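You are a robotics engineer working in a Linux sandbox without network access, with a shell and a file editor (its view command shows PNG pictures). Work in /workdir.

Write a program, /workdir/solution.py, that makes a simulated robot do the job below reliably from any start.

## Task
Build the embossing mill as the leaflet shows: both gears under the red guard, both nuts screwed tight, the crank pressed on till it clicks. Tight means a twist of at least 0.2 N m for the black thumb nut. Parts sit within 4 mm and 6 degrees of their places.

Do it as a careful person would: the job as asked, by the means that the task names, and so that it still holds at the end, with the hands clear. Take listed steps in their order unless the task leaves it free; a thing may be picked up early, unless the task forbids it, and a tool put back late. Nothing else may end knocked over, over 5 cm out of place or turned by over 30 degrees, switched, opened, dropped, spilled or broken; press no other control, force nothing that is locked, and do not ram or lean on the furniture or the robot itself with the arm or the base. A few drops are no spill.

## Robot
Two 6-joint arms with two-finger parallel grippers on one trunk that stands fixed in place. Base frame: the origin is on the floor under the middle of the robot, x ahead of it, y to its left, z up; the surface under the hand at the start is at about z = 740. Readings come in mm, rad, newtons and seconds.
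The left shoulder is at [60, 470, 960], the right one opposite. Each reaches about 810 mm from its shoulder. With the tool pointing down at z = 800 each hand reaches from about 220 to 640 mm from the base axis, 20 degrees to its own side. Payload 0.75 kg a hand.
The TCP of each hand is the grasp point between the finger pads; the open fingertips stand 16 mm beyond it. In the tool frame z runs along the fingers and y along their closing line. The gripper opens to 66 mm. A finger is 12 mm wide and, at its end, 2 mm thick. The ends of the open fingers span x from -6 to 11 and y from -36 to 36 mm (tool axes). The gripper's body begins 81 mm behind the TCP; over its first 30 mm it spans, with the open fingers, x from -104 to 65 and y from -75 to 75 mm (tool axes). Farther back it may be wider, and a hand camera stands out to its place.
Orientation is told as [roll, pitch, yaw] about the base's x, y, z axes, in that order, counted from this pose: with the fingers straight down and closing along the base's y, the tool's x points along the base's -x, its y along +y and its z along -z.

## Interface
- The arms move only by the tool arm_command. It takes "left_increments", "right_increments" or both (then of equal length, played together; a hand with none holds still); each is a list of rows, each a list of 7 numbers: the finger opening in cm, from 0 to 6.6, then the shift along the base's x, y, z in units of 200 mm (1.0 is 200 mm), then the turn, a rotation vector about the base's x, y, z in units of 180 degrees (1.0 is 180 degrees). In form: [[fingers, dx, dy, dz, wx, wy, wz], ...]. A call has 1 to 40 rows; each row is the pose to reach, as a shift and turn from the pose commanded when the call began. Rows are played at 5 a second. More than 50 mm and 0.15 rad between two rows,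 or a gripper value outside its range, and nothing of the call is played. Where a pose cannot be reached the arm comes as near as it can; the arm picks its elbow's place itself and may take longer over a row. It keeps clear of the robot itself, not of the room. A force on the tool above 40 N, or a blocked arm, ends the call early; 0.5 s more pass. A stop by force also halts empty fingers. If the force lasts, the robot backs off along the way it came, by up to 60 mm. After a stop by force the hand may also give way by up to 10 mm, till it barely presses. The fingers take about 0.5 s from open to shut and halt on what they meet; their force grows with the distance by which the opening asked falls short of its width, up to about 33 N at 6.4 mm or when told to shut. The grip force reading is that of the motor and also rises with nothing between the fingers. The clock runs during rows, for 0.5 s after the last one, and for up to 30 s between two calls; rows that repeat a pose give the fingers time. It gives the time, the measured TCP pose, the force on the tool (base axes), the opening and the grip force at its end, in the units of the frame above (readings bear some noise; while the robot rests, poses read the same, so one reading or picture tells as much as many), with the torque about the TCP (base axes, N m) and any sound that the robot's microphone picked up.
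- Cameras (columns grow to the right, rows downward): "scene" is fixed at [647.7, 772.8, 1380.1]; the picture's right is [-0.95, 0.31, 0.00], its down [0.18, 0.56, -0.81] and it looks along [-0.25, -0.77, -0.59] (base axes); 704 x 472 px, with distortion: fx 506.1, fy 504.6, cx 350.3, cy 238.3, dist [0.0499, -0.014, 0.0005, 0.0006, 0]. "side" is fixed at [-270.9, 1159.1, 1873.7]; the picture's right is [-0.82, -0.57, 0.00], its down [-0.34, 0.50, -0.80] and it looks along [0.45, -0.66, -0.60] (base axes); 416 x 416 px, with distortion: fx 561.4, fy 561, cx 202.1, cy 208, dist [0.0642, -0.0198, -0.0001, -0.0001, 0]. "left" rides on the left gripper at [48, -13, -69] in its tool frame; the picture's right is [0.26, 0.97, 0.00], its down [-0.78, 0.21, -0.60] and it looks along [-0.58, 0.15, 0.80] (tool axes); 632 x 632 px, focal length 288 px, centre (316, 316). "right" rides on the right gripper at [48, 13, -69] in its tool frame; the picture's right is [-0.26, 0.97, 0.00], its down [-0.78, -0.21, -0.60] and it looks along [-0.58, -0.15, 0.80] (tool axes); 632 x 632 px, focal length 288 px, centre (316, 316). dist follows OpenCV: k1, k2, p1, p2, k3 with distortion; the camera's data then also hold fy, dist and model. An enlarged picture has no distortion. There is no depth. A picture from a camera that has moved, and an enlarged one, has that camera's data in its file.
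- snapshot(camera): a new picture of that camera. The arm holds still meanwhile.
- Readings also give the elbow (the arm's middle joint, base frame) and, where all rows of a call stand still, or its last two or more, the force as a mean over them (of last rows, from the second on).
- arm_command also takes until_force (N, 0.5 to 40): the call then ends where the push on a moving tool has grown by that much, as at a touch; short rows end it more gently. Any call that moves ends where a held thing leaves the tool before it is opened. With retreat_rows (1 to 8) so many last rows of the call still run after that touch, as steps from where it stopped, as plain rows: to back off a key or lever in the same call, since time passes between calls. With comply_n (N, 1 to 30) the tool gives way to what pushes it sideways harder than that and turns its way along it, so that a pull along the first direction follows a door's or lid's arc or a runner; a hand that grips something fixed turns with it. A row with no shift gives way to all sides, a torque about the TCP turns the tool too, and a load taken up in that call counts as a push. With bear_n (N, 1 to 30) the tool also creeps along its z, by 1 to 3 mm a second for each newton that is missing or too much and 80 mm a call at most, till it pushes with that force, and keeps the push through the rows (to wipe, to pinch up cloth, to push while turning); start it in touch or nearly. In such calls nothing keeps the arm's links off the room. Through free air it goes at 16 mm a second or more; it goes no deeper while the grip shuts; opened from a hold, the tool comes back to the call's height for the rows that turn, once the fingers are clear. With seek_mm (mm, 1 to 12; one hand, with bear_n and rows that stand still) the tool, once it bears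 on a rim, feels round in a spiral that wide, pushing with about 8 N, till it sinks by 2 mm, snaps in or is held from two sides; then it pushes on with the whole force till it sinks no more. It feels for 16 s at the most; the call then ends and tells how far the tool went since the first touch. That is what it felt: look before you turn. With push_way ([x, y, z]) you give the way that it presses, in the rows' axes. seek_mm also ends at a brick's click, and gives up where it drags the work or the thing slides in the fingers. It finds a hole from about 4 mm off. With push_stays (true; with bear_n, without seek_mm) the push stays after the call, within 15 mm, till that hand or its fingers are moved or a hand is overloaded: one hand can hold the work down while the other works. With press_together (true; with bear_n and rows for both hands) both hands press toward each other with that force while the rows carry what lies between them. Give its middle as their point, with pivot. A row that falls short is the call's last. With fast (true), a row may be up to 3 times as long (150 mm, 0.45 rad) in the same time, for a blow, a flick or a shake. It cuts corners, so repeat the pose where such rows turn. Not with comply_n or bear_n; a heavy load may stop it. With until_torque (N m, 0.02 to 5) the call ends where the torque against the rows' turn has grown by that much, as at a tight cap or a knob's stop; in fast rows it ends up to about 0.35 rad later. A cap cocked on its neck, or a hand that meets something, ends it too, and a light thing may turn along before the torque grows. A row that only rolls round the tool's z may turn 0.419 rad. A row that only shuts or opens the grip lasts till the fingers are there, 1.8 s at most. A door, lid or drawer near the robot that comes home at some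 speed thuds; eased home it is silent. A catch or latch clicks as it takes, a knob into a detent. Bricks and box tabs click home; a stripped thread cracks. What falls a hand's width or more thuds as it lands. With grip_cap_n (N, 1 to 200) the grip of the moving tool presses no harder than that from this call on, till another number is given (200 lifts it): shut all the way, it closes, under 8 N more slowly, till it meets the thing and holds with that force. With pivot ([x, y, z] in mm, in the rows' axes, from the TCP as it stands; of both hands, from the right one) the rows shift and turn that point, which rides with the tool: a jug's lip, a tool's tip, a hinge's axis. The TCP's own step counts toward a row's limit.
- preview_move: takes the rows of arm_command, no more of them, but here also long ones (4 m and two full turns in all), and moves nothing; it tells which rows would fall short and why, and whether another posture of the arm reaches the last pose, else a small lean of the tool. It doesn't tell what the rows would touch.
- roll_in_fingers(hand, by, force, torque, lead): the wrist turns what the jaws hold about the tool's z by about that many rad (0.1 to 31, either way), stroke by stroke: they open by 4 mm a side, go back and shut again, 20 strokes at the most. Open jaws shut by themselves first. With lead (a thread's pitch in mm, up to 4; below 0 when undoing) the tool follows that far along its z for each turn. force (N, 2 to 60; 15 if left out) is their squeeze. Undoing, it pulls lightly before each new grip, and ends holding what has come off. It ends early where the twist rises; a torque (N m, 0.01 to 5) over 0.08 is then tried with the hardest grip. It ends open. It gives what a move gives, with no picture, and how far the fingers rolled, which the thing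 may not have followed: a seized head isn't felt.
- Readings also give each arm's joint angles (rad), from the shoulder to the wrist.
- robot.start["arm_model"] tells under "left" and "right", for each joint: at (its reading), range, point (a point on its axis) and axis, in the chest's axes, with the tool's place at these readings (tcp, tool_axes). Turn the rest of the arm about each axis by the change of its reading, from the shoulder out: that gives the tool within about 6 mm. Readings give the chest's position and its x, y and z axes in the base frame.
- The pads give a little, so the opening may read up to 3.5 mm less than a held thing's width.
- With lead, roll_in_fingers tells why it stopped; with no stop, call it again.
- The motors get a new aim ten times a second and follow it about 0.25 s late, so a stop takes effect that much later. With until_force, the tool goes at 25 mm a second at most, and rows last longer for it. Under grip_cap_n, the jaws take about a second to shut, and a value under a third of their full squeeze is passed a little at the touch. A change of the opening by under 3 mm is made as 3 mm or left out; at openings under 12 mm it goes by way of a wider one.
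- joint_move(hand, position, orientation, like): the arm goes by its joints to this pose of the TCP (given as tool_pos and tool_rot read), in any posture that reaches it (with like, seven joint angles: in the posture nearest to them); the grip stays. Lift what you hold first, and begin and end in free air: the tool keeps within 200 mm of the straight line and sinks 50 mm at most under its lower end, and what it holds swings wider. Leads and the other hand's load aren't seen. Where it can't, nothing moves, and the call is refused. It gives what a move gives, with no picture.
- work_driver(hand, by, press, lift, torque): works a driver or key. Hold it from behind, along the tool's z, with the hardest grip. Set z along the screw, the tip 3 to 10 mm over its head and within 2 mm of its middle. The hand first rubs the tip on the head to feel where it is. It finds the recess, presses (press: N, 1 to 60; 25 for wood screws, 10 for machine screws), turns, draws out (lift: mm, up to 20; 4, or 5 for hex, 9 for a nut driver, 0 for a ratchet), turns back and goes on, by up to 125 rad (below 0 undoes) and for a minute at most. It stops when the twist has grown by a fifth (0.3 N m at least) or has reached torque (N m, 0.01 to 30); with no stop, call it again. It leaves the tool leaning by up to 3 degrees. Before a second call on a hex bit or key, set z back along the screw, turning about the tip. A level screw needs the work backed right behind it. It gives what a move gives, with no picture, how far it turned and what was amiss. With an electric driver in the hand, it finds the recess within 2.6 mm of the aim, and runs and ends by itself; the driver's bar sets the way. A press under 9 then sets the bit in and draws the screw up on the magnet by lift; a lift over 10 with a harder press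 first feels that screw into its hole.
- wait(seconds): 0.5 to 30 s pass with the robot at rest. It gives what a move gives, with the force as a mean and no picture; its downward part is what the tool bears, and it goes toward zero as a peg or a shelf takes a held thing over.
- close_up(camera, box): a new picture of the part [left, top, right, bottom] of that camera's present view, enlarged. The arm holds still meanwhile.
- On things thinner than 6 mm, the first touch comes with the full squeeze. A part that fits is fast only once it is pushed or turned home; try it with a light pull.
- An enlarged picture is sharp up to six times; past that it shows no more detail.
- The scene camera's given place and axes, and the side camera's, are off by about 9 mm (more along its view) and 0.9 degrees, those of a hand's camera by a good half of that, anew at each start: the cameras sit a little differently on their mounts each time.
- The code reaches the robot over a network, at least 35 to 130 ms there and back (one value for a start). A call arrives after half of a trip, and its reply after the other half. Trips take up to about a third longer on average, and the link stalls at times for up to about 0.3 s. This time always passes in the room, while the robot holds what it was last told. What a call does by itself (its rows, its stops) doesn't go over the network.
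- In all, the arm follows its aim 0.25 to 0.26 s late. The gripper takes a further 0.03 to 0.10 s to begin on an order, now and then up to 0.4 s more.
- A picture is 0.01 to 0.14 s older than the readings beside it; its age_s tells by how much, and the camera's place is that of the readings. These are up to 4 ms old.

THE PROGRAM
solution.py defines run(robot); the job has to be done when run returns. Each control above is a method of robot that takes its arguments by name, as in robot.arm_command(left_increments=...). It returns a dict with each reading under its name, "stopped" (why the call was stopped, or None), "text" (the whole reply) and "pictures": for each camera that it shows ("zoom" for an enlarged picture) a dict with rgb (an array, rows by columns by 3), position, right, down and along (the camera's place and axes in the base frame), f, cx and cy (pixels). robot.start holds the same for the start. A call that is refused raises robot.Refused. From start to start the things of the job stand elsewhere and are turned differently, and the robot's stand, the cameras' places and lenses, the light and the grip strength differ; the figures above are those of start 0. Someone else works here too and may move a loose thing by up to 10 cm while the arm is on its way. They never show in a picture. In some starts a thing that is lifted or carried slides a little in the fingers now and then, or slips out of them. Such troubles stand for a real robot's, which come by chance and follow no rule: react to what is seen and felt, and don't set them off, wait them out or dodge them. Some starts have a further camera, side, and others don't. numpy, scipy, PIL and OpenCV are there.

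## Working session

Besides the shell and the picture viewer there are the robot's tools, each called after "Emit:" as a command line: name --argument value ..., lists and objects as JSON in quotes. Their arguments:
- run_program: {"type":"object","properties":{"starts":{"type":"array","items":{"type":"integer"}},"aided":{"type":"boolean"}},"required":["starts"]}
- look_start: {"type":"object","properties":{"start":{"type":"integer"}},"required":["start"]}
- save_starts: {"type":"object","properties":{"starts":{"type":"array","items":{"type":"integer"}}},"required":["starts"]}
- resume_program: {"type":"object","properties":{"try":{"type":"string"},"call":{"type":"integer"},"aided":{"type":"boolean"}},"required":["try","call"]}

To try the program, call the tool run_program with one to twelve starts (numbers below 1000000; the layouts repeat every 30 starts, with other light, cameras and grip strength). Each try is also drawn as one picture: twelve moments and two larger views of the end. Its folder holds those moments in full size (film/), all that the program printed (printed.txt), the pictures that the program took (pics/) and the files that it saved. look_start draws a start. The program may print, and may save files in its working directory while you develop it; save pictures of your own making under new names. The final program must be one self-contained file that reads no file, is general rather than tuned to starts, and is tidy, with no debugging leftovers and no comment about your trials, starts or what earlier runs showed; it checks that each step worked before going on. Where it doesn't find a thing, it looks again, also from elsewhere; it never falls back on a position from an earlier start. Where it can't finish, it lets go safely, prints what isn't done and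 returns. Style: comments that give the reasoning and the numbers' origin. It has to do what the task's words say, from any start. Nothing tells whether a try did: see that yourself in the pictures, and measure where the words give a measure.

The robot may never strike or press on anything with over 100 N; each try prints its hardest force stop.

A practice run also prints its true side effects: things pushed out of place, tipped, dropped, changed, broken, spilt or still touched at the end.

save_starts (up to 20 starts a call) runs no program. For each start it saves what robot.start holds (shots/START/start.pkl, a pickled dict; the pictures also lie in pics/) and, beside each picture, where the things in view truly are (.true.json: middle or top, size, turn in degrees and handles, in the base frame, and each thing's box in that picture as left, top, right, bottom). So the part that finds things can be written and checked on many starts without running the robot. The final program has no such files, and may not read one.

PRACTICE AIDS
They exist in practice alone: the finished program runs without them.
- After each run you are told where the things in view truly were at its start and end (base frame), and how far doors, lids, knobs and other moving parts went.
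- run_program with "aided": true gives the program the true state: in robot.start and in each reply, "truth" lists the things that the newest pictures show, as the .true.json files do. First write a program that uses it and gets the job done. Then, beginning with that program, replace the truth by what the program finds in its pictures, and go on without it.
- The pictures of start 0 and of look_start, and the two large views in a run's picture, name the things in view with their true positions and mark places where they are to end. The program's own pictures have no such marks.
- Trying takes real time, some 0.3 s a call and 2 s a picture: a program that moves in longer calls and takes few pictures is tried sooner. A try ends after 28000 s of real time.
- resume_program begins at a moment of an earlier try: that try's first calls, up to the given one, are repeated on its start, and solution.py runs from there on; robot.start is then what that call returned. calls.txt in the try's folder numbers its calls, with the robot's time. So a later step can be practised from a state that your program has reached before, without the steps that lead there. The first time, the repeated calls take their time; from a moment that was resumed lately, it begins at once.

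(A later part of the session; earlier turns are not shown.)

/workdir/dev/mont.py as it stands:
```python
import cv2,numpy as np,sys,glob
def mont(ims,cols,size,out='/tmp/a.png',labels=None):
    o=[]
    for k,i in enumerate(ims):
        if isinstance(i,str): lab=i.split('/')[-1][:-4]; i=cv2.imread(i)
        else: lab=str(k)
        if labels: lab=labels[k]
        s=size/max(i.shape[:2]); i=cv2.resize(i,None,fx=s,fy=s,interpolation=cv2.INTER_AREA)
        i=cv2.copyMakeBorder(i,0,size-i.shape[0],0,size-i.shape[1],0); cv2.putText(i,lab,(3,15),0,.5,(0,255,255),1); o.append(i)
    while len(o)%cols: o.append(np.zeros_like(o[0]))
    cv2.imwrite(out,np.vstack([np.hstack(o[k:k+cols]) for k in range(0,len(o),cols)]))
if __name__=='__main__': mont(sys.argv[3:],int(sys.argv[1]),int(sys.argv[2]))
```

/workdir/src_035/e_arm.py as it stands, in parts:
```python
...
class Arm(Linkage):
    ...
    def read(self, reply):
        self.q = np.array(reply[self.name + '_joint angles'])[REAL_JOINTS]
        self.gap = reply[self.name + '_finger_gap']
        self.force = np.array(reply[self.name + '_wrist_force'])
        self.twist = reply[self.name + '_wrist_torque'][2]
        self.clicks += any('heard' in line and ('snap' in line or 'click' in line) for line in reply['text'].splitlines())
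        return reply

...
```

```bash
cd /workdir && cat src/m_fitting.py; awk '$1>=775 && $1<=822' runs/035_start183/log.txt | cut -c1-170
```

```text
# ----------------------------------------------------------------------------------------
# Fitting a held part. One picture shows both the part and the mill, so their relative pose is
# known to about 0.2 mm. The arm itself lands within 1 to 2 mm; what is left of that is taken
# up by the parts' chamfers or by feeling round.
# ----------------------------------------------------------------------------------------

class Fitting:
    """Heights count from the seat, against the way in which the part goes in."""

    def __init__(self, hands, arm, seat, goal):
        self.hands, self.arm, self.seat, self.goal = hands, arm, seat, goal
        self.thing = arm.held
        self.part, self.height = shifted(goal, seat.outset), seat.rise + 25
        hands.travel(arm, hands.base.T @ self.part @ inv(arm.hold))
        self.outset = arm.q
        hands.see_held(arm)
        hands.check_base(arm)
        self.mill = hands.base.T        # as this hand's readings have it just here
        last = self.tool(shifted(goal, seat.way * seat.early))
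        note('room', strain(arm, last[None])[0], hand_clearance(last, arm.gap, hands.others(self.thing)))
        if strain(arm, last[None])[0] == np.inf or hand_clearance(last, arm.gap, hands.others(self.thing)) < -4:
            raise Setback('it sits too badly in the fingers')

    def tool(self, part):
        return self.mill @ part @ inv(self.arm.hold)

    def move(self, parts):
        """Takes the part through these poses in the mill."""
        return self.arm.follow(self.arm.solve(np.array([self.tool(part) for part in parts])))

    def go(self, *heights):
        return self.move([shifted(self.goal, self.seat.way * h) for h in heights])

    def measure(self, tag=''):
        """Sees where the part is in the mill. Gives its height."""
        hands, arm, seat, B = self.hands, self.arm, self.seat, self.hands.base.T
        shape = self.thing.shape
        front = shape.corners[shape.corners @ seat.way < shape.low @ seat.way + 20]
        entry = apply(B @ shifted(self.goal, seat.way * seat.rise), front)
        view = close_view(arm, np.vstack([entry, apply(arm.tool() @ arm.hold, shape.corners)]), 18)
        if not hands.see_held(arm, view):
            raise Setback('it does not show in the fingers')
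        lever = carry(B[:3, 3] - entry.mean(0))
        fit = refine(hands.base.shape, B, lever @ spread(1.2, 0.25) @ lever.T, view.camera(), view,
                     hands.in_the_way(view, hands.base))
        note('local', fit.score, fit.count, apply(fit.T @ inv(B), entry.mean(0)) - entry.mean(0), show=(view, hands.base.shape, inv(view.camera()) @ fit.T))
        if fit.score < 0.42:
            hands.check_base(arm)
        self.mill = fit.T if fit.score > 0.42 else hands.base.T
        self.part = inv(self.mill) @ arm.tool() @ arm.hold
        off = change(self.goal, self.part)
        self.height = off[:3] @ seat.way
        self.aside = off[:3] - self.height * seat.way
        note('  ' + tag, self.aside, 'over entry', self.height - seat.rise, 'left', self.height, off[3:] / DEG, arm.force)
        return self.height

    def feel(self):
        """Bears lightly on the rim and feels round for the opening."""
        arm = self.arm
        rows = [[arm.opening / 10, 0, 0, 0, 0, 0, 0]] * 2
        arm.read(arm.robot.arm_command(**{arm.name + '_increments': rows}, bear_n=4, seek_mm=2,
                                       push_way=list(-self.mill[:3, :3] @ self.seat.way)))
        arm.rest()

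    def hover(self):
        """Steps anew, from just outside the rim, till the part is lined up."""
        rim = self.seat.rise
        for tries in range(8):
            first = np.clip(self.height + 1.5, rim + 5, rim + 15)
            self.go(first, *np.linspace(first, rim + 3.5, 4))
            aimed = self.arm.solve(self.tool(shifted(self.goal, self.seat.way * (rim + 3.5))))
            if self.measure('HOVER') > rim + 0.5:
                self.arm.retrim(aimed)
                if abs(self.aside).max() < self.seat.play * (1 + tries / 6):
                    return

    def enter(self, depth):
        """Gets the part `depth` past the rim at which it first can touch."""
        rim = self.seat.rise
        for tries in range(6):
            self.hover()
            self.go(*np.arange(self.height - 1.5, rim - depth - 3, -1.5), rim - depth - 3)
            if self.measure('DOWN') < rim - depth:
                return
            if tries % 2 and self.seat.kind.name != 'nut':      # feeling round would cock a nut on its thread
                self.feel()
                if self.measure('FELT') < rim - depth:
                    return
        raise Setback('it does not go in')

    def tip_in(self):
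        """The sockets have sharp rims and only 0.3 mm of play. So the part is leaned till one
        corner of its foot hangs 4 mm lower than the next, that corner is dipped in and drawn into
        the socket's own, and the part is stood up as it sinks. This forgives 3 mm each way."""
        arm, seat, hands = self.arm, self.seat, self.hands

        def cost(side):
            T = self.tool(seat.leaning(side) @ self.goal)
            return strain(arm, T[None])[0] + crowding(hand_clearance(T, arm.gap, hands.others(self.thing)))

        def leaned(share, inward, height):
            return shifted(seat.leaning(side, share, inward, height) @ self.goal, offset * swing)

        side = min(seat.sides, key=cost)
        note('side', side, cost(side), cost(-side))
        # Pictures tell least well how far the part has swung between the fingers, so later
        # tries aim to one side and the other.
        swing = unit(np.cross((self.goal @ inv(arm.hold))[:3, 1], UP))
        corner = seat.T[:3, 3] + np.r_[seat.foot, 0] * (seat.outward + side)
        for offset in (0, 0, 3, -3, 0, 5, -5):
            for tries in range(5):
                start, end = self.part, leaned(1, 4, 10)
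                self.move([nudge(start, change(start, end) * t + np.r_[UP * 12 * t * (1 - t), 0, 0, 0]) for t in np.arange(1, 7) / 6]
                          + [leaned(1, 4, h) for h in (7, 5)])
                aimed = arm.solve(self.tool(leaned(1, 4, 5)))
                self.measure('LEANED')
                miss = apply(self.part @ inv(self.goal), corner) - apply(leaned(1, 4, 5) @ inv(self.goal), corner)
                note('     corner', offset, miss, (arm.q - aimed) * 1000)
                arm.retrim(aimed)
                if abs(miss[:2]).max() < 1.6 + 0.2 * tries:
                    break
            self.move([leaned(*step) for step in (
                (1, 4, 3), (1, 4, 1), (1, 4, -1), (1, 4, -3), (1, 3, -3.5), (1, 1, -4), (1, -1.5, -4), (1, -4, -4.5),
                (1, -4, -5), (0.8, -4, -5.5), (0.6, -3, -6.5), (0.45, -2, -7.5), (0.3, -1, -8))])
            if self.measure('TIPPED') < seat.rise - 3:
                self.move([leaned(*step) for step in ((0.2, 0, -9), (0.1, 0, -11), (0, 0, -12), (0, 0, -13.5))])
                self.measure('STOOD')
                return
        raise Setback('it does not go in')

    def lower(self, height):
        """Slides it on, a little farther than `height`, since the arm is soft."""
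        for tries in range(3):
            if tries == 2 and self.height > height + 4:
                self.feel()
                self.measure('FELT')
            if self.height > height + 1.5:
                self.go(*np.linspace(self.height, height - 2, int((self.height - height) / 6) + 3)[1:])
                self.measure('LOWERED')
        if self.height > height + 6:
            raise Setback('it sticks on its way in')

    def insert(self):
        name = self.seat.kind.name
        if name == 'nut':
            return self.enter(1.5)      # as far as the stud's tapered end lets it go without turning
        if self.seat.foot:
            self.tip_in()
        else:
            self.enter(4.5)             # resting on a chamfer, it can be nearly 4 mm down
        if name in ('steel', 'brass'):
            self.lower(22)              # the drum is lined up anew before it sinks between the bearings
        return self.lower(self.seat.early)

    def back_out(self):
        """Straight out, as far as the arm can follow, and then to where the fitting began."""
        arm, mm = self.arm, max(self.seat.rise + 12 - self.height, 0)
        out = arm.line(shifted(arm.tool(), self.mill[:3, :3] @ self.seat.way * mm), 8.0)
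        arm.follow(np.vstack([out[~np.isnan(out).any(1)], self.outset]))
778 see table 0.65 191 [ 0.8  0.5 -1.0] [ 0.8 -0.1  1.0] [310.3 230.4 738.1] #279
778 PLAN table 3.34 left True [310.3 230.1 768.1] [ 0.0 50.0  4.8] 
779 travel [ 1.0 -0.3 -0.4] [ 1.6 -1.5  0.5 -0.4  4.1  0.5]  
780 see table 0.73 140 [-2.2  0.2 -0.9] [-0.2  1.8 -0.8] [308.1 230.7 737.2] #280
782 see table 0.72 163 [ 1.5 -0.7  0.4] [-0.5 -1.7 -0.0] [309.6 230.0 737.6] #281
783 settle [ 0.3 -0.9  1.0] [-0.2 -0.2 -0.1] [-1.3  3.1 -0.3  0.3  2.4  1.0]  
784 gap 57.2 58.0 
786 held 0.61 10 [ 0.6 -0.5 -0.9] [0.4 0.2 0.3] 57.2 #282
787 travel [0.8 1.5 2.6] [ 2.1  6.7 -4.3  1.7 -2.4  1.4]  
788 held 0.63 0 [ 0.1  0.0 -0.5] [ 0.1 -0.4  0.1] 57.2 #283
789 base 0.89 128 #284
789 room 0.38 1.27 
789 side [-1.0  0.0  0.0] 0.46 inf 
791 held 0.71 0 [-0.1  0.0  0.1] [-0.0 -0.0  0.1] 57.2 #285
791 local 0.79 152 [-0.2 -0.6  0.2] #286
791   LEANED [ 8.1 -1.4  0.0] over entry 9.02 left 20.92 [-12.9 -10.1   0.2] [-0.8  1.4 -1.2] 
791      corner 0 [2.4 2.2 0.5] [  1.1  11.4 -25.6  -2.3   9.2   8.9] 
793 held 0.69 0 [0.0 0.0 0.0] [-0.0  0.0 -0.0] 57.2 #287
793 local 0.77 158 [-0.4 -0.3  0.2] #288
793   LEANED [ 6.2 -3.0  0.0] over entry 8.79 left 20.69 [-13.1  -9.9   0.2] [-6.3  8.5 -3.9] 
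793      corner 0 [0.5 0.6 0.3] [-0.9  3.1 -6.9  0.7  5.0  3.0] 
795 held 0.71 0 [-0.2  0.5 -0.0] [-0.6 -0.1 -0.3] 57.2 #289
795 local 0.92 136 [-0.4 -0.3  0.2] #290
795   TIPPED [3.4 2.2 0.0] over entry 0.72 left 12.62 [-3.3 -2.2  0.2] [-8.3 10.8 -1.3] 
797 held 0.71 0 [ 0.0  0.0 -0.0] [ 0.0 -0.0 -0.0] 57.2 #291
797 local 0.8 152 [-0.4 -0.5  0.0] #292
797   LEANED [ 5.8 -3.2  0.0] over entry 4.67 left 16.57 [-13.3  -9.7   0.1] [ 8.3 -7.1 -3.2] 
797      corner 0 [ 0.1  0.4 -3.8] [  0.4  12.3 -10.3  -1.1   1.5   0.5] 
799 held 0.73 0 [-0.6  0.1  0.2] [-0.1 -0.4 -0.1] 57.2 #293
799 local 0.88 152 [-0.3 -0.3  0.2] #294
799   TIPPED [2.1 1.7 0.0] over entry 0.02 left 11.92 [-3.7 -1.6 -0.0] [-2.1  4.9 -0.3] 
801 held 0.7 0 [ 0.5 -0.5 -0.2] [0.6 0.4 0.3] 57.2 #295
801 local 0.79 161 [-0.4 -0.5 -0.2] #296
801   LEANED [ 5.6 -6.2  0.0] over entry 8.82 left 20.72 [-12.8  -9.2  -0.4] [-2.2  2.5 -3.1] 
801      corner 3 [-0.1  0.5  0.5] [ 1.0  3.0 -5.6  0.3  3.2  0.1] 
803 held 0.65 0 [ 1.7 -0.4 -0.7] [0.5 1.5 0.2] 57.2 #297
803 local 0.93 125 [-0.4 -0.2  0.3] #298
803   TIPPED [2.9 0.2 0.0] over entry -0.51 left 11.39 [-1.8 -1.0 -0.3] [-1.2 -1.0 -0.5] 
805 held 0.71 0 [-1.7  0.4  0.6] [-0.4 -1.5 -0.2] 57.2 #299
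805 local 0.78 155 [-0.3 -0.2  0.2] #300
805   LEANED [ 6.9 -1.6  0.0] over entry 8.25 left 20.15 [-14.3 -10.5   0.4] [ 11.0 -12.8  -2.4] 
805      corner -3 [ 1.2 -1.2 -0.5] [ 0.8 -0.1  0.3 -2.0 -4.9  4.0] 
807 held 0.66 3 [ 0.1  0.1 -0.1] [-0.2  0.1 -0.1] 57.2 #301
807 local 0.9 148 [-0.4 -0.2  0.3] #302
807   TIPPED [0.9 5.5 0.0] over entry -0.34 left 11.56 [-3.3 -1.5 -0.1] [-7.4  9.4 -2.5] 
809 held 0.71 0 [-0.1 -0.2  0.1] [ 0.2 -0.1  0.0] 57.2 #303
809 local 0.77 164 [-0.5 -0.5 -0.1] #304
809   LEANED [ 4.8 -4.3  0.0] over entry 9.41 left 21.31 [-13.3  -9.7  -0.2] [ 3.1 -4.2 -1.9] 
809      corner 0 [-0.9 -0.6  0.9] [ 0.5 -4.2  6.2  0.1 -1.6 -2.6] 
811 held 0.62 0 [ 2.1 -0.5 -0.9] [0.6 1.7 0.4] 57.2 #305
811 local 0.92 144 [-0.5 -0.1  0.1] #306
811   TIPPED [1.3 4.5 0.0] over entry 0.2 left 12.1 [-1.7 -0.8 -0.5] [ 3.5 -4.0  0.6] 
813 held 0.67 0 [-2.1  0.2  0.9] [-0.3 -1.8 -0.2] 57.2 #307
813 local 0.76 169 [-0.3 -0.7 -0.0] #308
813   LEANED [  6.3 -11.3   0.0] over entry 8.74 left 20.64 [-14.9 -10.1   0.3] [-7.8  7.6 -3.7] 
813      corner 5 [ 0.6 -2.9  0.0] [ 1.6  1.1 -3.9 -1.2  2.0  4.3] 
815 held 0.66 0 [0.0 0.1 0.0] [-0.1  0.0 -0.1] 57.2 #309
815 local 0.78 162 [-0.7 -0.4 -0.3] #310
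815   LEANED [ 5.6 -8.5  0.0] over entry 9.2 left 21.1 [-12.9  -9.8  -0.0] [ 1.0 -1.0 -4.4] 
815      corner 5 [-0.1  0.1  0.7] [ 0.3 -2.7  3.5 -0.8 -0.7 -0.7] 
817 held 0.68 0 [ 0.1  0.5 -0.1] [-0.6  0.0 -0.3] 57.2 #311
817 local 0.88 144 [-0.3 -0.3  0.1] #312
817   TIPPED [ 0.6 -2.0  0.0] over entry 0.13 left 12.03 [-3.3 -2.0  0.2] [-7.1 12.1 -2.5] 
819 held 0.69 0 [ 0.0 -0.5 -0.1] [ 0.6 -0.0  0.3] 57.2 #313
819 local 0.8 155 [-0.6 -0.4 -0.1] #314
819   LEANED [4.4 1.7 0.0] over entry 8.81 left 20.71 [-13.3  -9.3  -0.5] [-7.0  8.8 -4.4] 
819      corner -5 [-1.3  0.4  0.4] [-1.5  0.5 -0.8  1.5  3.2 -3.8] 
821 held 0.79 0 [-0.5  0.6  0.2] [-0.8 -0.3 -0.4] 57.2 #315
821 local 0.9 141 [-0.4 -0.1  0.0] #316
821   TIPPED [3.2 6.4 0.0] over entry -0.73 left 11.17 [-3.6 -2.2  0.5] [ 10.4 -13.7   5.2] 
821 FIT it does not go in 
822 SETBACK it does not go in  @fill>bring>fit>insert>tip_in
```

```bash
cd /workdir && python3 dev/mont.py 2 700 runs/035_start183/fit/{287,288,289,290}.jpg; sed -n '/^class Seat/,/^def leaflet/p' src/g_kinds.py | tail -22
```

```text
    def __init__(self, kind, position, rise, play=1.0, way=UP, early=0.0, foot=None, run=(0, 0)):
        self.kind, self.T = KINDS[kind], pose(position)
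        self.rise, self.play, self.way, self.early, self.foot, self.run = rise, play, way, early, foot, run
        self.outward = unit(np.multiply(position, (1, 1, 0))) * (foot is not None)
        self.outset = way * (rise + 25) + 30 * self.outward
        self.sides = [np.cross(UP, self.outward) * s for s in (1, -1)]
        self.thing, self.done = None, False

    def leaning(self, side, share=1.0, inward=0.0, height=0.0):
        """The move from the seat that leans the part onto an outer corner of its foot, by this
        `share` of the full lean, with that corner so far within and above the socket's own."""
        foot = np.r_[self.foot, 0]
        corner = self.T[:3, 3] + foot * (self.outward + side)
        # Beyond 13 degrees the foot would be wider than the socket.
        turn = sum(np.cross(UP, way) * min(2 / abs(foot @ way), 13 * DEG) * part
                   for way, part in ((self.outward, share), (side, share ** 2)))
        within = inward * self.outward + max(inward, 1.5 * inward) * side       # the long side has more room
        return pose(corner + UP * (self.rise + height) - within, rot_exp(turn)) @ pose(-corner)


def leaflet():
```

View /tmp/a.png

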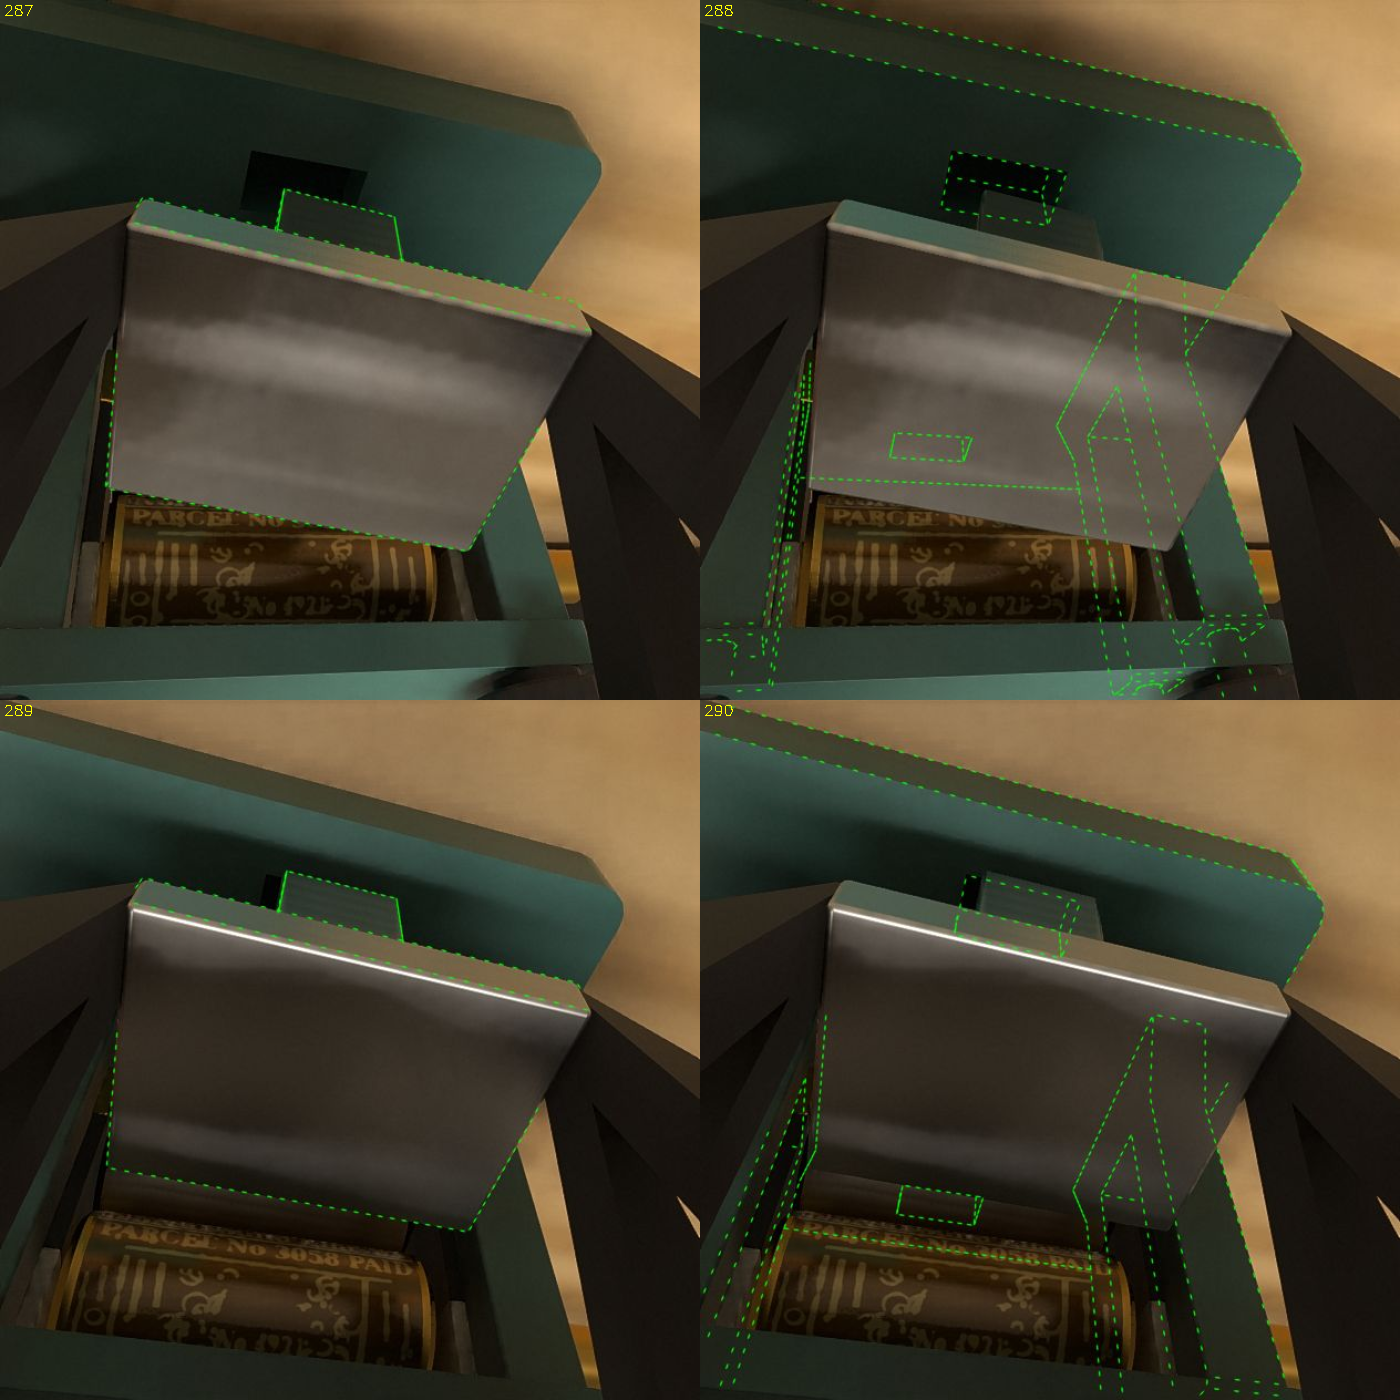

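```bash
cd /workdir && cat > dev/ti1.py <<'EOF'
import sys,re
for r in sys.argv[1:]:
    L=open(r+'/log.txt').read().split('\n'); cur=None; plan=gap=''
    for l in L:
        if ' PLAN ' in l: plan=l.split()[2]+' '+l.split()[4]+' '+l[l.rindex('['):]
        if re.match(r'\d+ gap',l): gap=l.split()[-1]
        if re.match(r'\d+ side',l): print(); print(r[-3:],l.split()[0],plan,gap,l[l.index('['):l.index(']')+1].replace('.0',''),end=': ')
        if 'TIPPED' in l:
            a=re.findall(r'-?\d+\.\d+',l); print(f'({a[0]},{a[1]},{float(a[3]):.1f})',end=' ')
        if 'STOOD' in l: print('OK',end=' ')
print()
EOF
python3 dev/ti1.py runs/035_* | cut -c1-200 | awk '!/^183/ || ++n<5'
```

```text
180 669 guard left [-66.3   0.0   4.8]  50.0 [ 0 -1  0]: (0.0,-0.5,-8.9) OK 
180 690 table left [ 0.0 50.0  4.8]  58.0 [-1  0  0]: (4.3,-2.1,-0.6) (2.6,1.1,-0.2) (3.1,-1.6,-0.6) (2.8,2.7,-0.6) (2.3,1.5,-0.6) (2.7,-3.6,-0.9) (1.0,6.4,-0.7) 
180 741 table left [ 0.0 50.0  4.8]  58.0 [-1  0  0]: (2.2,0.7,-0.6) (3.3,1.7,-0.4) (2.3,-0.9,-0.8) (2.7,3.5,-0.5) (2.4,2.8,-0.8) (1.1,-2.4,-1.0) (2.1,8.1,-0.9) 
180 795 table left [ 0.0 50.0  4.8]  58.0 [-1  0  0]: (3.0,-0.7,-0.8) (3.1,0.5,-0.5) (0.7,-0.9,-3.3) OK 
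180 827 table left [  0.0 -50.0   4.8]  58.0 [-1 -0  0]: (3.4,-0.0,-0.7) (2.5,0.6,-0.7) (0.3,1.4,-7.8) OK 
182 662 guard left [-66.3   0.0   4.8]  50.0 [ 0 -1  0]: (0.3,-0.1,-6.3) OK 
182 701 table right [ 0.0 50.0  4.8]  58.0 [ 1 -0 -0]: (0.1,-0.9,-5.8) OK 
182 754 table left [  0.0 -50.0   4.8]  58.0 [ 1  0 -0]: (0.7,1.1,-5.0) OK 
183 752 guard left [-66.3   0.0   4.8]  50.0 [ 0 -1  0]: (-0.2,-0.2,-6.8) OK 
183 789 table left [ 0.0 50.0  4.8]  58.0 [-1  0  0]: (3.4,2.2,0.7) (2.1,1.7,0.0) (2.9,0.2,-0.5) (0.9,5.5,-0.3) (1.3,4.5,0.2) (0.6,-2.0,0.1) (3.2,6.4,-0.7) 
183 842 table left [ 0.0 50.0  4.8]  58.0 [-1  0  0]: (2.9,2.9,-0.8) (2.9,2.8,-0.4) (2.3,-0.4,-1.0) (2.2,6.0,-0.6) (2.1,5.4,0.1) (2.1,-3.0,0.4) (2.4,7.1,-0.1) 
183 894 table left [ 0.0 50.0  4.8]  58.0 [-1  0  0]: (2.1,3.8,-0.7) (2.6,5.1,0.1) (2.2,-0.1,-0.7) (3.0,5.0,0.4) (1.7,2.2,-0.8) (-0.4,1.5,-2.8) (2.4,6.3,0.1) 
184 740 guard left [-66.3   0.0   4.8]  50.0 [ 0 -1  0]: (-0.7,-3.1,-5.0) OK 
188 762 guard left [-66.3   0.0   4.8]  50.0 [ 0 -1  0]: (-0.2,-0.4,-6.6) OK 
188 802 table right [ 0.0 50.0  4.8]  58.0 [ 1 -0 -0]: (-0.5,-1.6,-7.2) OK 
188 897 table left [  0.0 -50.0   4.8]  58.0 [ 1  0 -0]: (-0.2,1.1,-4.8) OK 
191 771 guard left [-66.3   0.0   4.8]  50.0 [ 0 -1  0]: (0.0,-0.4,-6.0) OK 
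191 796 table left [ 0.0 50.0  4.8]  58.0 [-1  0  0]: (-0.6,3.6,-0.4) (-0.6,-32.9,6.5) (-2.9,3.7,-4.2) OK 
191 859 table left [ 0.0 50.0  4.8]  58.0 [-1  0  0]: (-0.0,-0.4,-6.9) OK 
191 900 table left [  0.0 -50.0   4.8]  58.0 [-1 -0  0]: (0.2,2.2,-6.9) OK 
192 709 guard left [-66.3   0.0   4.8]  50.0 [ 0 -1  0]: (-0.2,0.3,-6.2) OK 
192 762 table left [ 0.0 50.0  4.8]  58.0 [-1  0  0]: (0.9,5.6,1.5) (0.7,4.9,0.1) (-0.5,6.1,0.3) (3.0,-12.9,-3.5) OK 
192 875 table right [ 0.0 50.0  4.8]  58.0 [ 1 -0 -0]: (0.1,-0.9,-4.2) OK 
192 997 table right [  0.0 -50.0   4.8]  58.0 [-1 -0  0]: (-0.3,2.5,-1.2) (0.1,1.8,-6.8) OK 
205 701 guard left [-66.3   0.0   4.8]  50.0 [-0  1 -0]: (0.5,-0.3,-8.0) OK 
205 727 table left [ 0.0 50.0  4.8]  58.0 [-1  0  0]: (-0.8,4.2,1.3) (-0.2,-0.4,-3.5) OK 
205 789 table right [  0.0 -50.0   4.8]  58.0 [ 1  0 -0]: (0.1,1.9,-6.0) OK 
205 938 table left [ 0.0 50.0  4.8]  58.0 [-1  0  0]: (1.0,-1.3,-6.0) OK 
```

```bash
cd /workdir && awk '$1>=645' runs/035_start184/log.txt | grep -vE "SURVEY|travel|local|^ " | cut -c1-160 | head -120
```

```text
646 see guard 0.93 149 [-0.1 -0.1  0.5] [-0.5 -0.5 -0.1] [662.0 176.8 752.5] #248
649 settle [1.8 0.5 0.6] [-0.1 -0.2  0.2] [ 1.7 -3.1  7.1  0.5 -0.7 -2.5]  
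650 pressed [-0.8 -1.0  0.9] [-6.9  2.9  3.7] 
651 shoved [ -6.0 -18.0   0.0] [ -7.3 -20.8   1.7] [ 5.0 -1.1  4.5] 
654 see guard 0.95 143 [ 1.5 -0.1 -0.2] [ 0.0 -0.0 -0.2] [656.2 155.8 752.3] #249
654 PLAN guard 2.59 left SHOVE [676.8 200.9 752.2] [ -72.0 -120.0    0.0] 
656 see guard 0.95 143 [-0.0 -0.2  0.0] [-0.0  0.0 -0.0] [656.2 155.6 752.3] #250
659 settle [ 0.9 -1.2  0.5] [-0.1 -0.2 -0.1] [-0.7 -2.3  5.1 -2.6  1.2  2.2]  
660 pressed [0.6 0.1 2.4] [-2.8  0.7  3.4] 
661 shoved [ -72.0 -120.0    0.0] [ -80.0 -124.4   -6.6] [-5.7  4.8  0.5] 
664 see guard 0.06 176 [15.5  8.8  9.8] [-9.1 -1.7 -1.3] [591.7  40.0 762.1] #251
666 see guard 0.05 207 [-7.0 -0.4  0.5] [ 2.5 -5.5 14.5] [569.1  30.8 752.8] #252
666 SETBACK it is not where it was  @fill>bring>shove>find_again
674 FOUND 
674 PLAN guard 2.57 left SHOVE [676.7 202.8 752.5] [-30.0 -84.0   0.0] 
676 see guard 0.95 143 [ 0.3 -2.1 -0.6] [-0.5 -0.2 -0.3] [697.6 245.7 752.1] #253
679 settle [-0.7 -0.5 -0.4] [-0.1 -0.0 -0.1] [-0.5  1.9 -5.6 -3.5  5.1  3.7]  
680 pressed [ 1.8 -0.4  1.9] [ 7.1 -3.6  5.0] 
681 shoved [-30.0 -84.0   0.0] [-34.5 -88.6  -2.7] [-1.6  3.5  3.8] 
684 see guard 0.92 165 [-0.4  2.0  4.2] [ 1.1 -7.0  1.7] [662.7 159.1 756.3] #254
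684 PLAN guard 2.64 left SHOVE [643.4 113.6 753.1] [-138.0  -24.0    0.0] 
686 see guard 0.92 166 [-0.2 -0.1  0.0] [0.0 0.0 0.0] [662.6 159.0 756.3] #255
689 settle [-0.1  0.6 -1.8] [0.1 0.1 0.0] [ 0.8 -2.7 -0.1 -0.1  1.0  0.4]  
690 pressed [ 0.2 -1.2  1.5] [-1.4  1.4  4.7] 
691 shoved [-138.0  -24.0    0.0] [-139.9  -26.9    0.7] [-1.5  1.7  4.9] 
694 see guard 0.78 215 [ 0.1  2.1 -0.9] [-0.5 -1.9  5.2] [522.8 134.2 755.4] #256
694 PLAN guard 6.3 left False [507.9  87.1 752.0] [348.9 404.3 749.4] 
696 see guard 0.85 123 [1.2 1.0 0.3] [-0.6 -0.5  0.0] [523.9 135.2 755.7] #257
698 see guard 0.88 122 [ 0.1 -0.3  0.5] [ 0.4  0.2 -0.1] [524.0 135.0 756.2] #258
699 settle [-1.8  0.2  0.3] [ 0.0  0.3 -0.3] [-0.6  2.5 -4.5 -1.5 -4.3  2.9]  
700 gap 49.1 50.0 
702 held 0.89 0 [0.3 1.5 0.4] [ 0.2 -0.3 -1.0] 49.1 #259
704 held 0.92 0 [-0.0  0.0 -0.2] [-0.2 -0.2 -0.1] 49.1 #260
709 see guard 0.93 122 [-0.2  1.3 -0.6] [0.2 0.7 0.1] [351.5 404.9 748.7] #261
709 PLAN guard 2.77 left True [332.3 450.5 748.8] [-66.3   0.0   4.8] 
709    NARROW 27.98 [20.0, 11.690682161103606] 
711 PLAN guard 3.68 left True [332.3 450.5 748.8] [-66.3   0.0   4.8] 
711    NARROW 1.38 [20.0, 15.516031261622594] 
713 see guard 0.83 158 [1.0 0.1 0.2] [-0.1 -0.3  0.0] [352.4 405.0 748.9] #262
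715 see guard 0.79 142 [-0.2  0.1  0.3] [-0.0 -0.1  0.0] [352.2 405.1 749.2] #263
716 settle [-1.3 -1.5  0.8] [-0.3 -0.0 -0.1] [-0.0  2.1 -5.2 -1.4 -3.3  2.8]  
717 gap 49.1 50.0 
719 held 0.67 10 [-3.1 -2.0  1.5] [ 0.9 -0.1  0.9] 49.1 #264
719    NARROW 13.43 [14.753900594012201, 19.949996948242188] 
721     SAID arm_command stopped in row 10 (left hand): the force on the tool passed its limit at 40 N (the readings are from after the stop); the commanded pos
722    NARROW 1.21 [0.8743438720703125, 20.0] 
724 held 0.75 3 [6.9 7.6 3.1] [-3.8  4.7 -2.9] 49.7 #265
729 see guard 0.79 152 [ 0.9  2.1 -0.1] [-0.1 -0.1  0.0] [289.8 392.1 739.4] #266
729 PLAN guard 2.09 left True [289.8 392.0 788.9] [-66.3   0.0   4.8] 
731 see guard 0.55 78 [ 0.4  0.3 -4.5] [ 0.9 -1.7 -0.3] [290.2 392.4 734.9] #267
733 see guard 0.6 189 [ 1.1  0.9 -1.6] [ 0.0  0.7 -0.3] [291.3 393.2 733.3] #268
734 settle [ 0.4  0.3 -0.6] [ 0.1  0.1 -0.2] [ 0.6 -4.0  2.1  1.8 -0.4  2.9]  
735 gap 49.1 50.0 
737 held 0.58 10 [ 0.4 -1.9 -0.5] [1.3 0.7 0.1] 49.1 #269
739 held 0.49 0 [ 0.0  0.1 -0.4] [-0.0 -0.0  0.1] 49.1 #270
740 base 0.75 229 #271
740 room 0.1 4.5 
740 side [ 0.0 -1.0  0.0] 0.26 0.27 
742 held 0.47 0 [-5.7  0.2  0.1] [-0.1 -3.5  0.4] 49.1 #272
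742   LEANED [-3.8  7.0  0.0] over entry 4.97 left 16.87 [ 4.7 -8.4 -0.3] [-0.1  0.4 -2.6] 
742      corner 0 [-7.7  1.2 -3.4] [-6.7  3.1  1.0  0.5  0.6 -8.0] 
744 held 0.49 0 [-0.1 -0.0  0.5] [0.1 0.1 0.1] 49.1 #274
744   LEANED [1.3 5.6 0.0] over entry 5.91 left 17.81 [  4.5 -12.0  -0.0] [-3.7  2.9 -3.4] 
744      corner 0 [-2.3 -0.2 -3.0] [-3.1  2.8  2.0 -1.6  1.6 -1.5] 
746 held 0.48 0 [-1.1  0.0  0.0] [ 0.2 -0.5 -0.7] 49.1 #276
746   LEANED [0.3 3.7 0.0] over entry 5.38 left 17.28 [  4.0 -11.4   0.9] [ 3.0 -2.1 -2.6] 
746      corner 0 [-2.9 -2.3 -3.2] [-0.6  2.5  5.1  0.1  2.1  2.4] 
748 held 0.51 0 [-2.7  0.0  0.3] [ 0.2 -1.4 -0.5] 49.1 #278
748   LEANED [-1.1  4.9  0.0] over entry 5.17 left 17.07 [  4.3 -10.5   0.4] [ 1.1 -1.0 -4.2] 
748      corner 0 [-4.6 -1.0 -3.4] [-3.2  2.6  3.0 -0.1  2.9 -4.1] 
750 held 0.48 0 [-2.0  0.1  0.0] [-0.4 -1.4  0.6] 49.1 #280
750   LEANED [-0.1  5.0  0.0] over entry 4.84 left 16.74 [  4.2 -10.4  -0.6] [-2.6  2.9 -7.0] 
750      corner 0 [-4.0 -0.8 -3.7] [ 0.1  4.7  0.7 -5.8  0.9  5.1] 
752 held 0.52 0 [-0.9  2.1  0.3] [-1.2 -0.4 -0.2] 49.1 #282
753 base 0.71 153 #284
753   TIPPED [-0.7 -3.1  0.0] over entry -4.97 left 6.93 [-0.9 -3.6 -0.2] [-3.5  2.4 -3.2] 
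755 held 0.64 0 [-5.0 -0.3 -6.2] [ 0.2 -4.8  0.1] 49.1 #285
755   STOOD [-4.2  1.1  0.0] over entry -4.89 left 7.01 [ 0.5  4.1 -0.1] [1.6 0.6 1.1] 
757 held 0.7 0 [-0.3  1.6  0.1] [-1.0 -0.4 -0.6] 49.1 #287
757   LOWERED [ 3.0 -0.7  0.0] over entry -5.68 left 6.22 [-1.0 -0.3 -0.3] [-0.6  2.2  5.4] 
759 held 0.65 0 [ 0.3 -0.6 -0.4] [0.1 0.0 0.6] 49.1 #289
759   LOWERED [3.9 2.9 0.0] over entry -5.27 left 6.63 [ 0.8 -0.8 -0.3] [-2.2  3.0  5.5] 
760     SAID arm_command the left tool went since the first touch: [2.7, 1.2, -0.3] 
762 held 0.68 10 [-18.6   0.1  -8.5] [  0.1 -11.9   0.0] 49.1 #291
762   FELT [-15.9   7.3   0.0] over entry -4.96 left 6.94 [ 2.0 10.1 -2.5] [-1.9  3.4 -2.9] 
764 held 0.75 0 [ 0.1  0.4 -2.6] [ 0.1 -0.5 -0.6] 49.1 #293
764   LOWERED [-0.0  3.8  0.0] over entry -3.71 left 8.19 [ 0.4 -0.1  0.1] [3.1 1.2 4.5] 
764 FIT it sticks on its way in 
765 SETBACK it sticks on its way in  @fill>bring>fit>insert>lower
768 held 0.77 3 [-2.9 -1.0 -5.1] [ 1.1 -1.7 -0.6] 49.1 #295
771     SAID arm_command heard: thud 
773 see guard 0.43 203 [-0.5  1.4  0.3] [ -7.2  -4.7 -11.0] [292.6 389.3 739.7] #296
773 PLAN guard 0.49 left True [288.7 396.2 788.6] [-66.3   0.0   4.8] 
775 see guard 0.5 204 [-1.0 -4.4 -0.2] [2.4 1.8 0.0] [291.6 384.9 739.5] #297
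777 see guard 0.44 204 [ 0.3  0.8 -0.1] [ 2.3 -1.9 -0.1] [291.9 385.7 739.4] #298
778 settle [-0.4  1.6 -1.3] [ 0.2  0.3 -0.1] [ 4.2 -5.5 -0.0  2.2 -1.1  3.7]  
779 gap 0.0 50.0 
779 SETBACK the fingers did not close on it  @fill>bring>pick>close_on
782 PLAN guard 1.29 left True [288.0 388.6 788.6] [-66.3   0.0   4.8] 
784 see guard 0.43 204 [0.2 0.7 0.1] [ 2.6 -0.0 -0.0] [292.2 386.4 739.5] #299
784 SETBACK there is no room for the fingers  @fill>bring>pick
785 PLAN guard 2.06 left True [288.2 387.0 788.9] [-66.3   0.0   4.8] 
787 see guard 0.31 253 [5.4 1.1 3.3] [1.8 5.7 0.1] [297.6 387.5 742.8] #300
787 SETBACK it is not where it was  @fill>bring>pick>check_place
794 FOUND 
794 PLAN guard 7.13 left False [291.6 388.2 748.3] [330.0 499.5 749.4] 
796 see guard 0.72 332 [-0.4  0.3 -0.0] [-0.5  0.8  0.0] [332.3 360.9 748.4] #301
798 see guard 0.75 331 [0.0 0.4 0.0] [ 0.7 -0.4  0.0] [332.4 361.3 748.5] #302
799 settle [-1.7  0.1 -1.1] [-0.1  0.1 -0.2] [-1.1 -1.7 -5.5 -1.3  6.6  3.6]  
800 gap 49.0 50.0 
802 held 0.76 10 [-1.7 -1.7 -0.7] [-0.3 -0.1  1.1] 49.0 #303
804 held 0.78 0 [ 0.0  0.1 -0.1] [-0.2 -0.2 -0.0] 49.0 #304
809 see guard 0.76 330 [ 1.2  1.3 -0.1] [0.1 0.5 0.0] [331.3 500.6 748.6] #305
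809 PLAN guard 4.83 left False [331.6 451.1 748.6] [330.0 450.0 740.0] 
811 see guard 0.74 324 [-0.5  0.4 -0.3] [-0.2  0.1  0.0] [330.9 501.0 748.3] #306
813 see guard 0.73 317 [0.4 0.0 0.2] [0.1 0.1 0.0] [331.2 501.1 748.4] #307
814 settle [-0.0  0.7 -1.3] [0.2 0.2 0.3] [ 2.2 -6.6  3.8 -1.8 -2.3 -0.8]  
815 gap 49.1 50.0 
817 held 0.74 10 [ 0.4  1.8 -1.5] [-0.6  0.0 -0.9] 49.1 #308
817    NARROW 8.82 [20.0, 2.506679024558707] 
```

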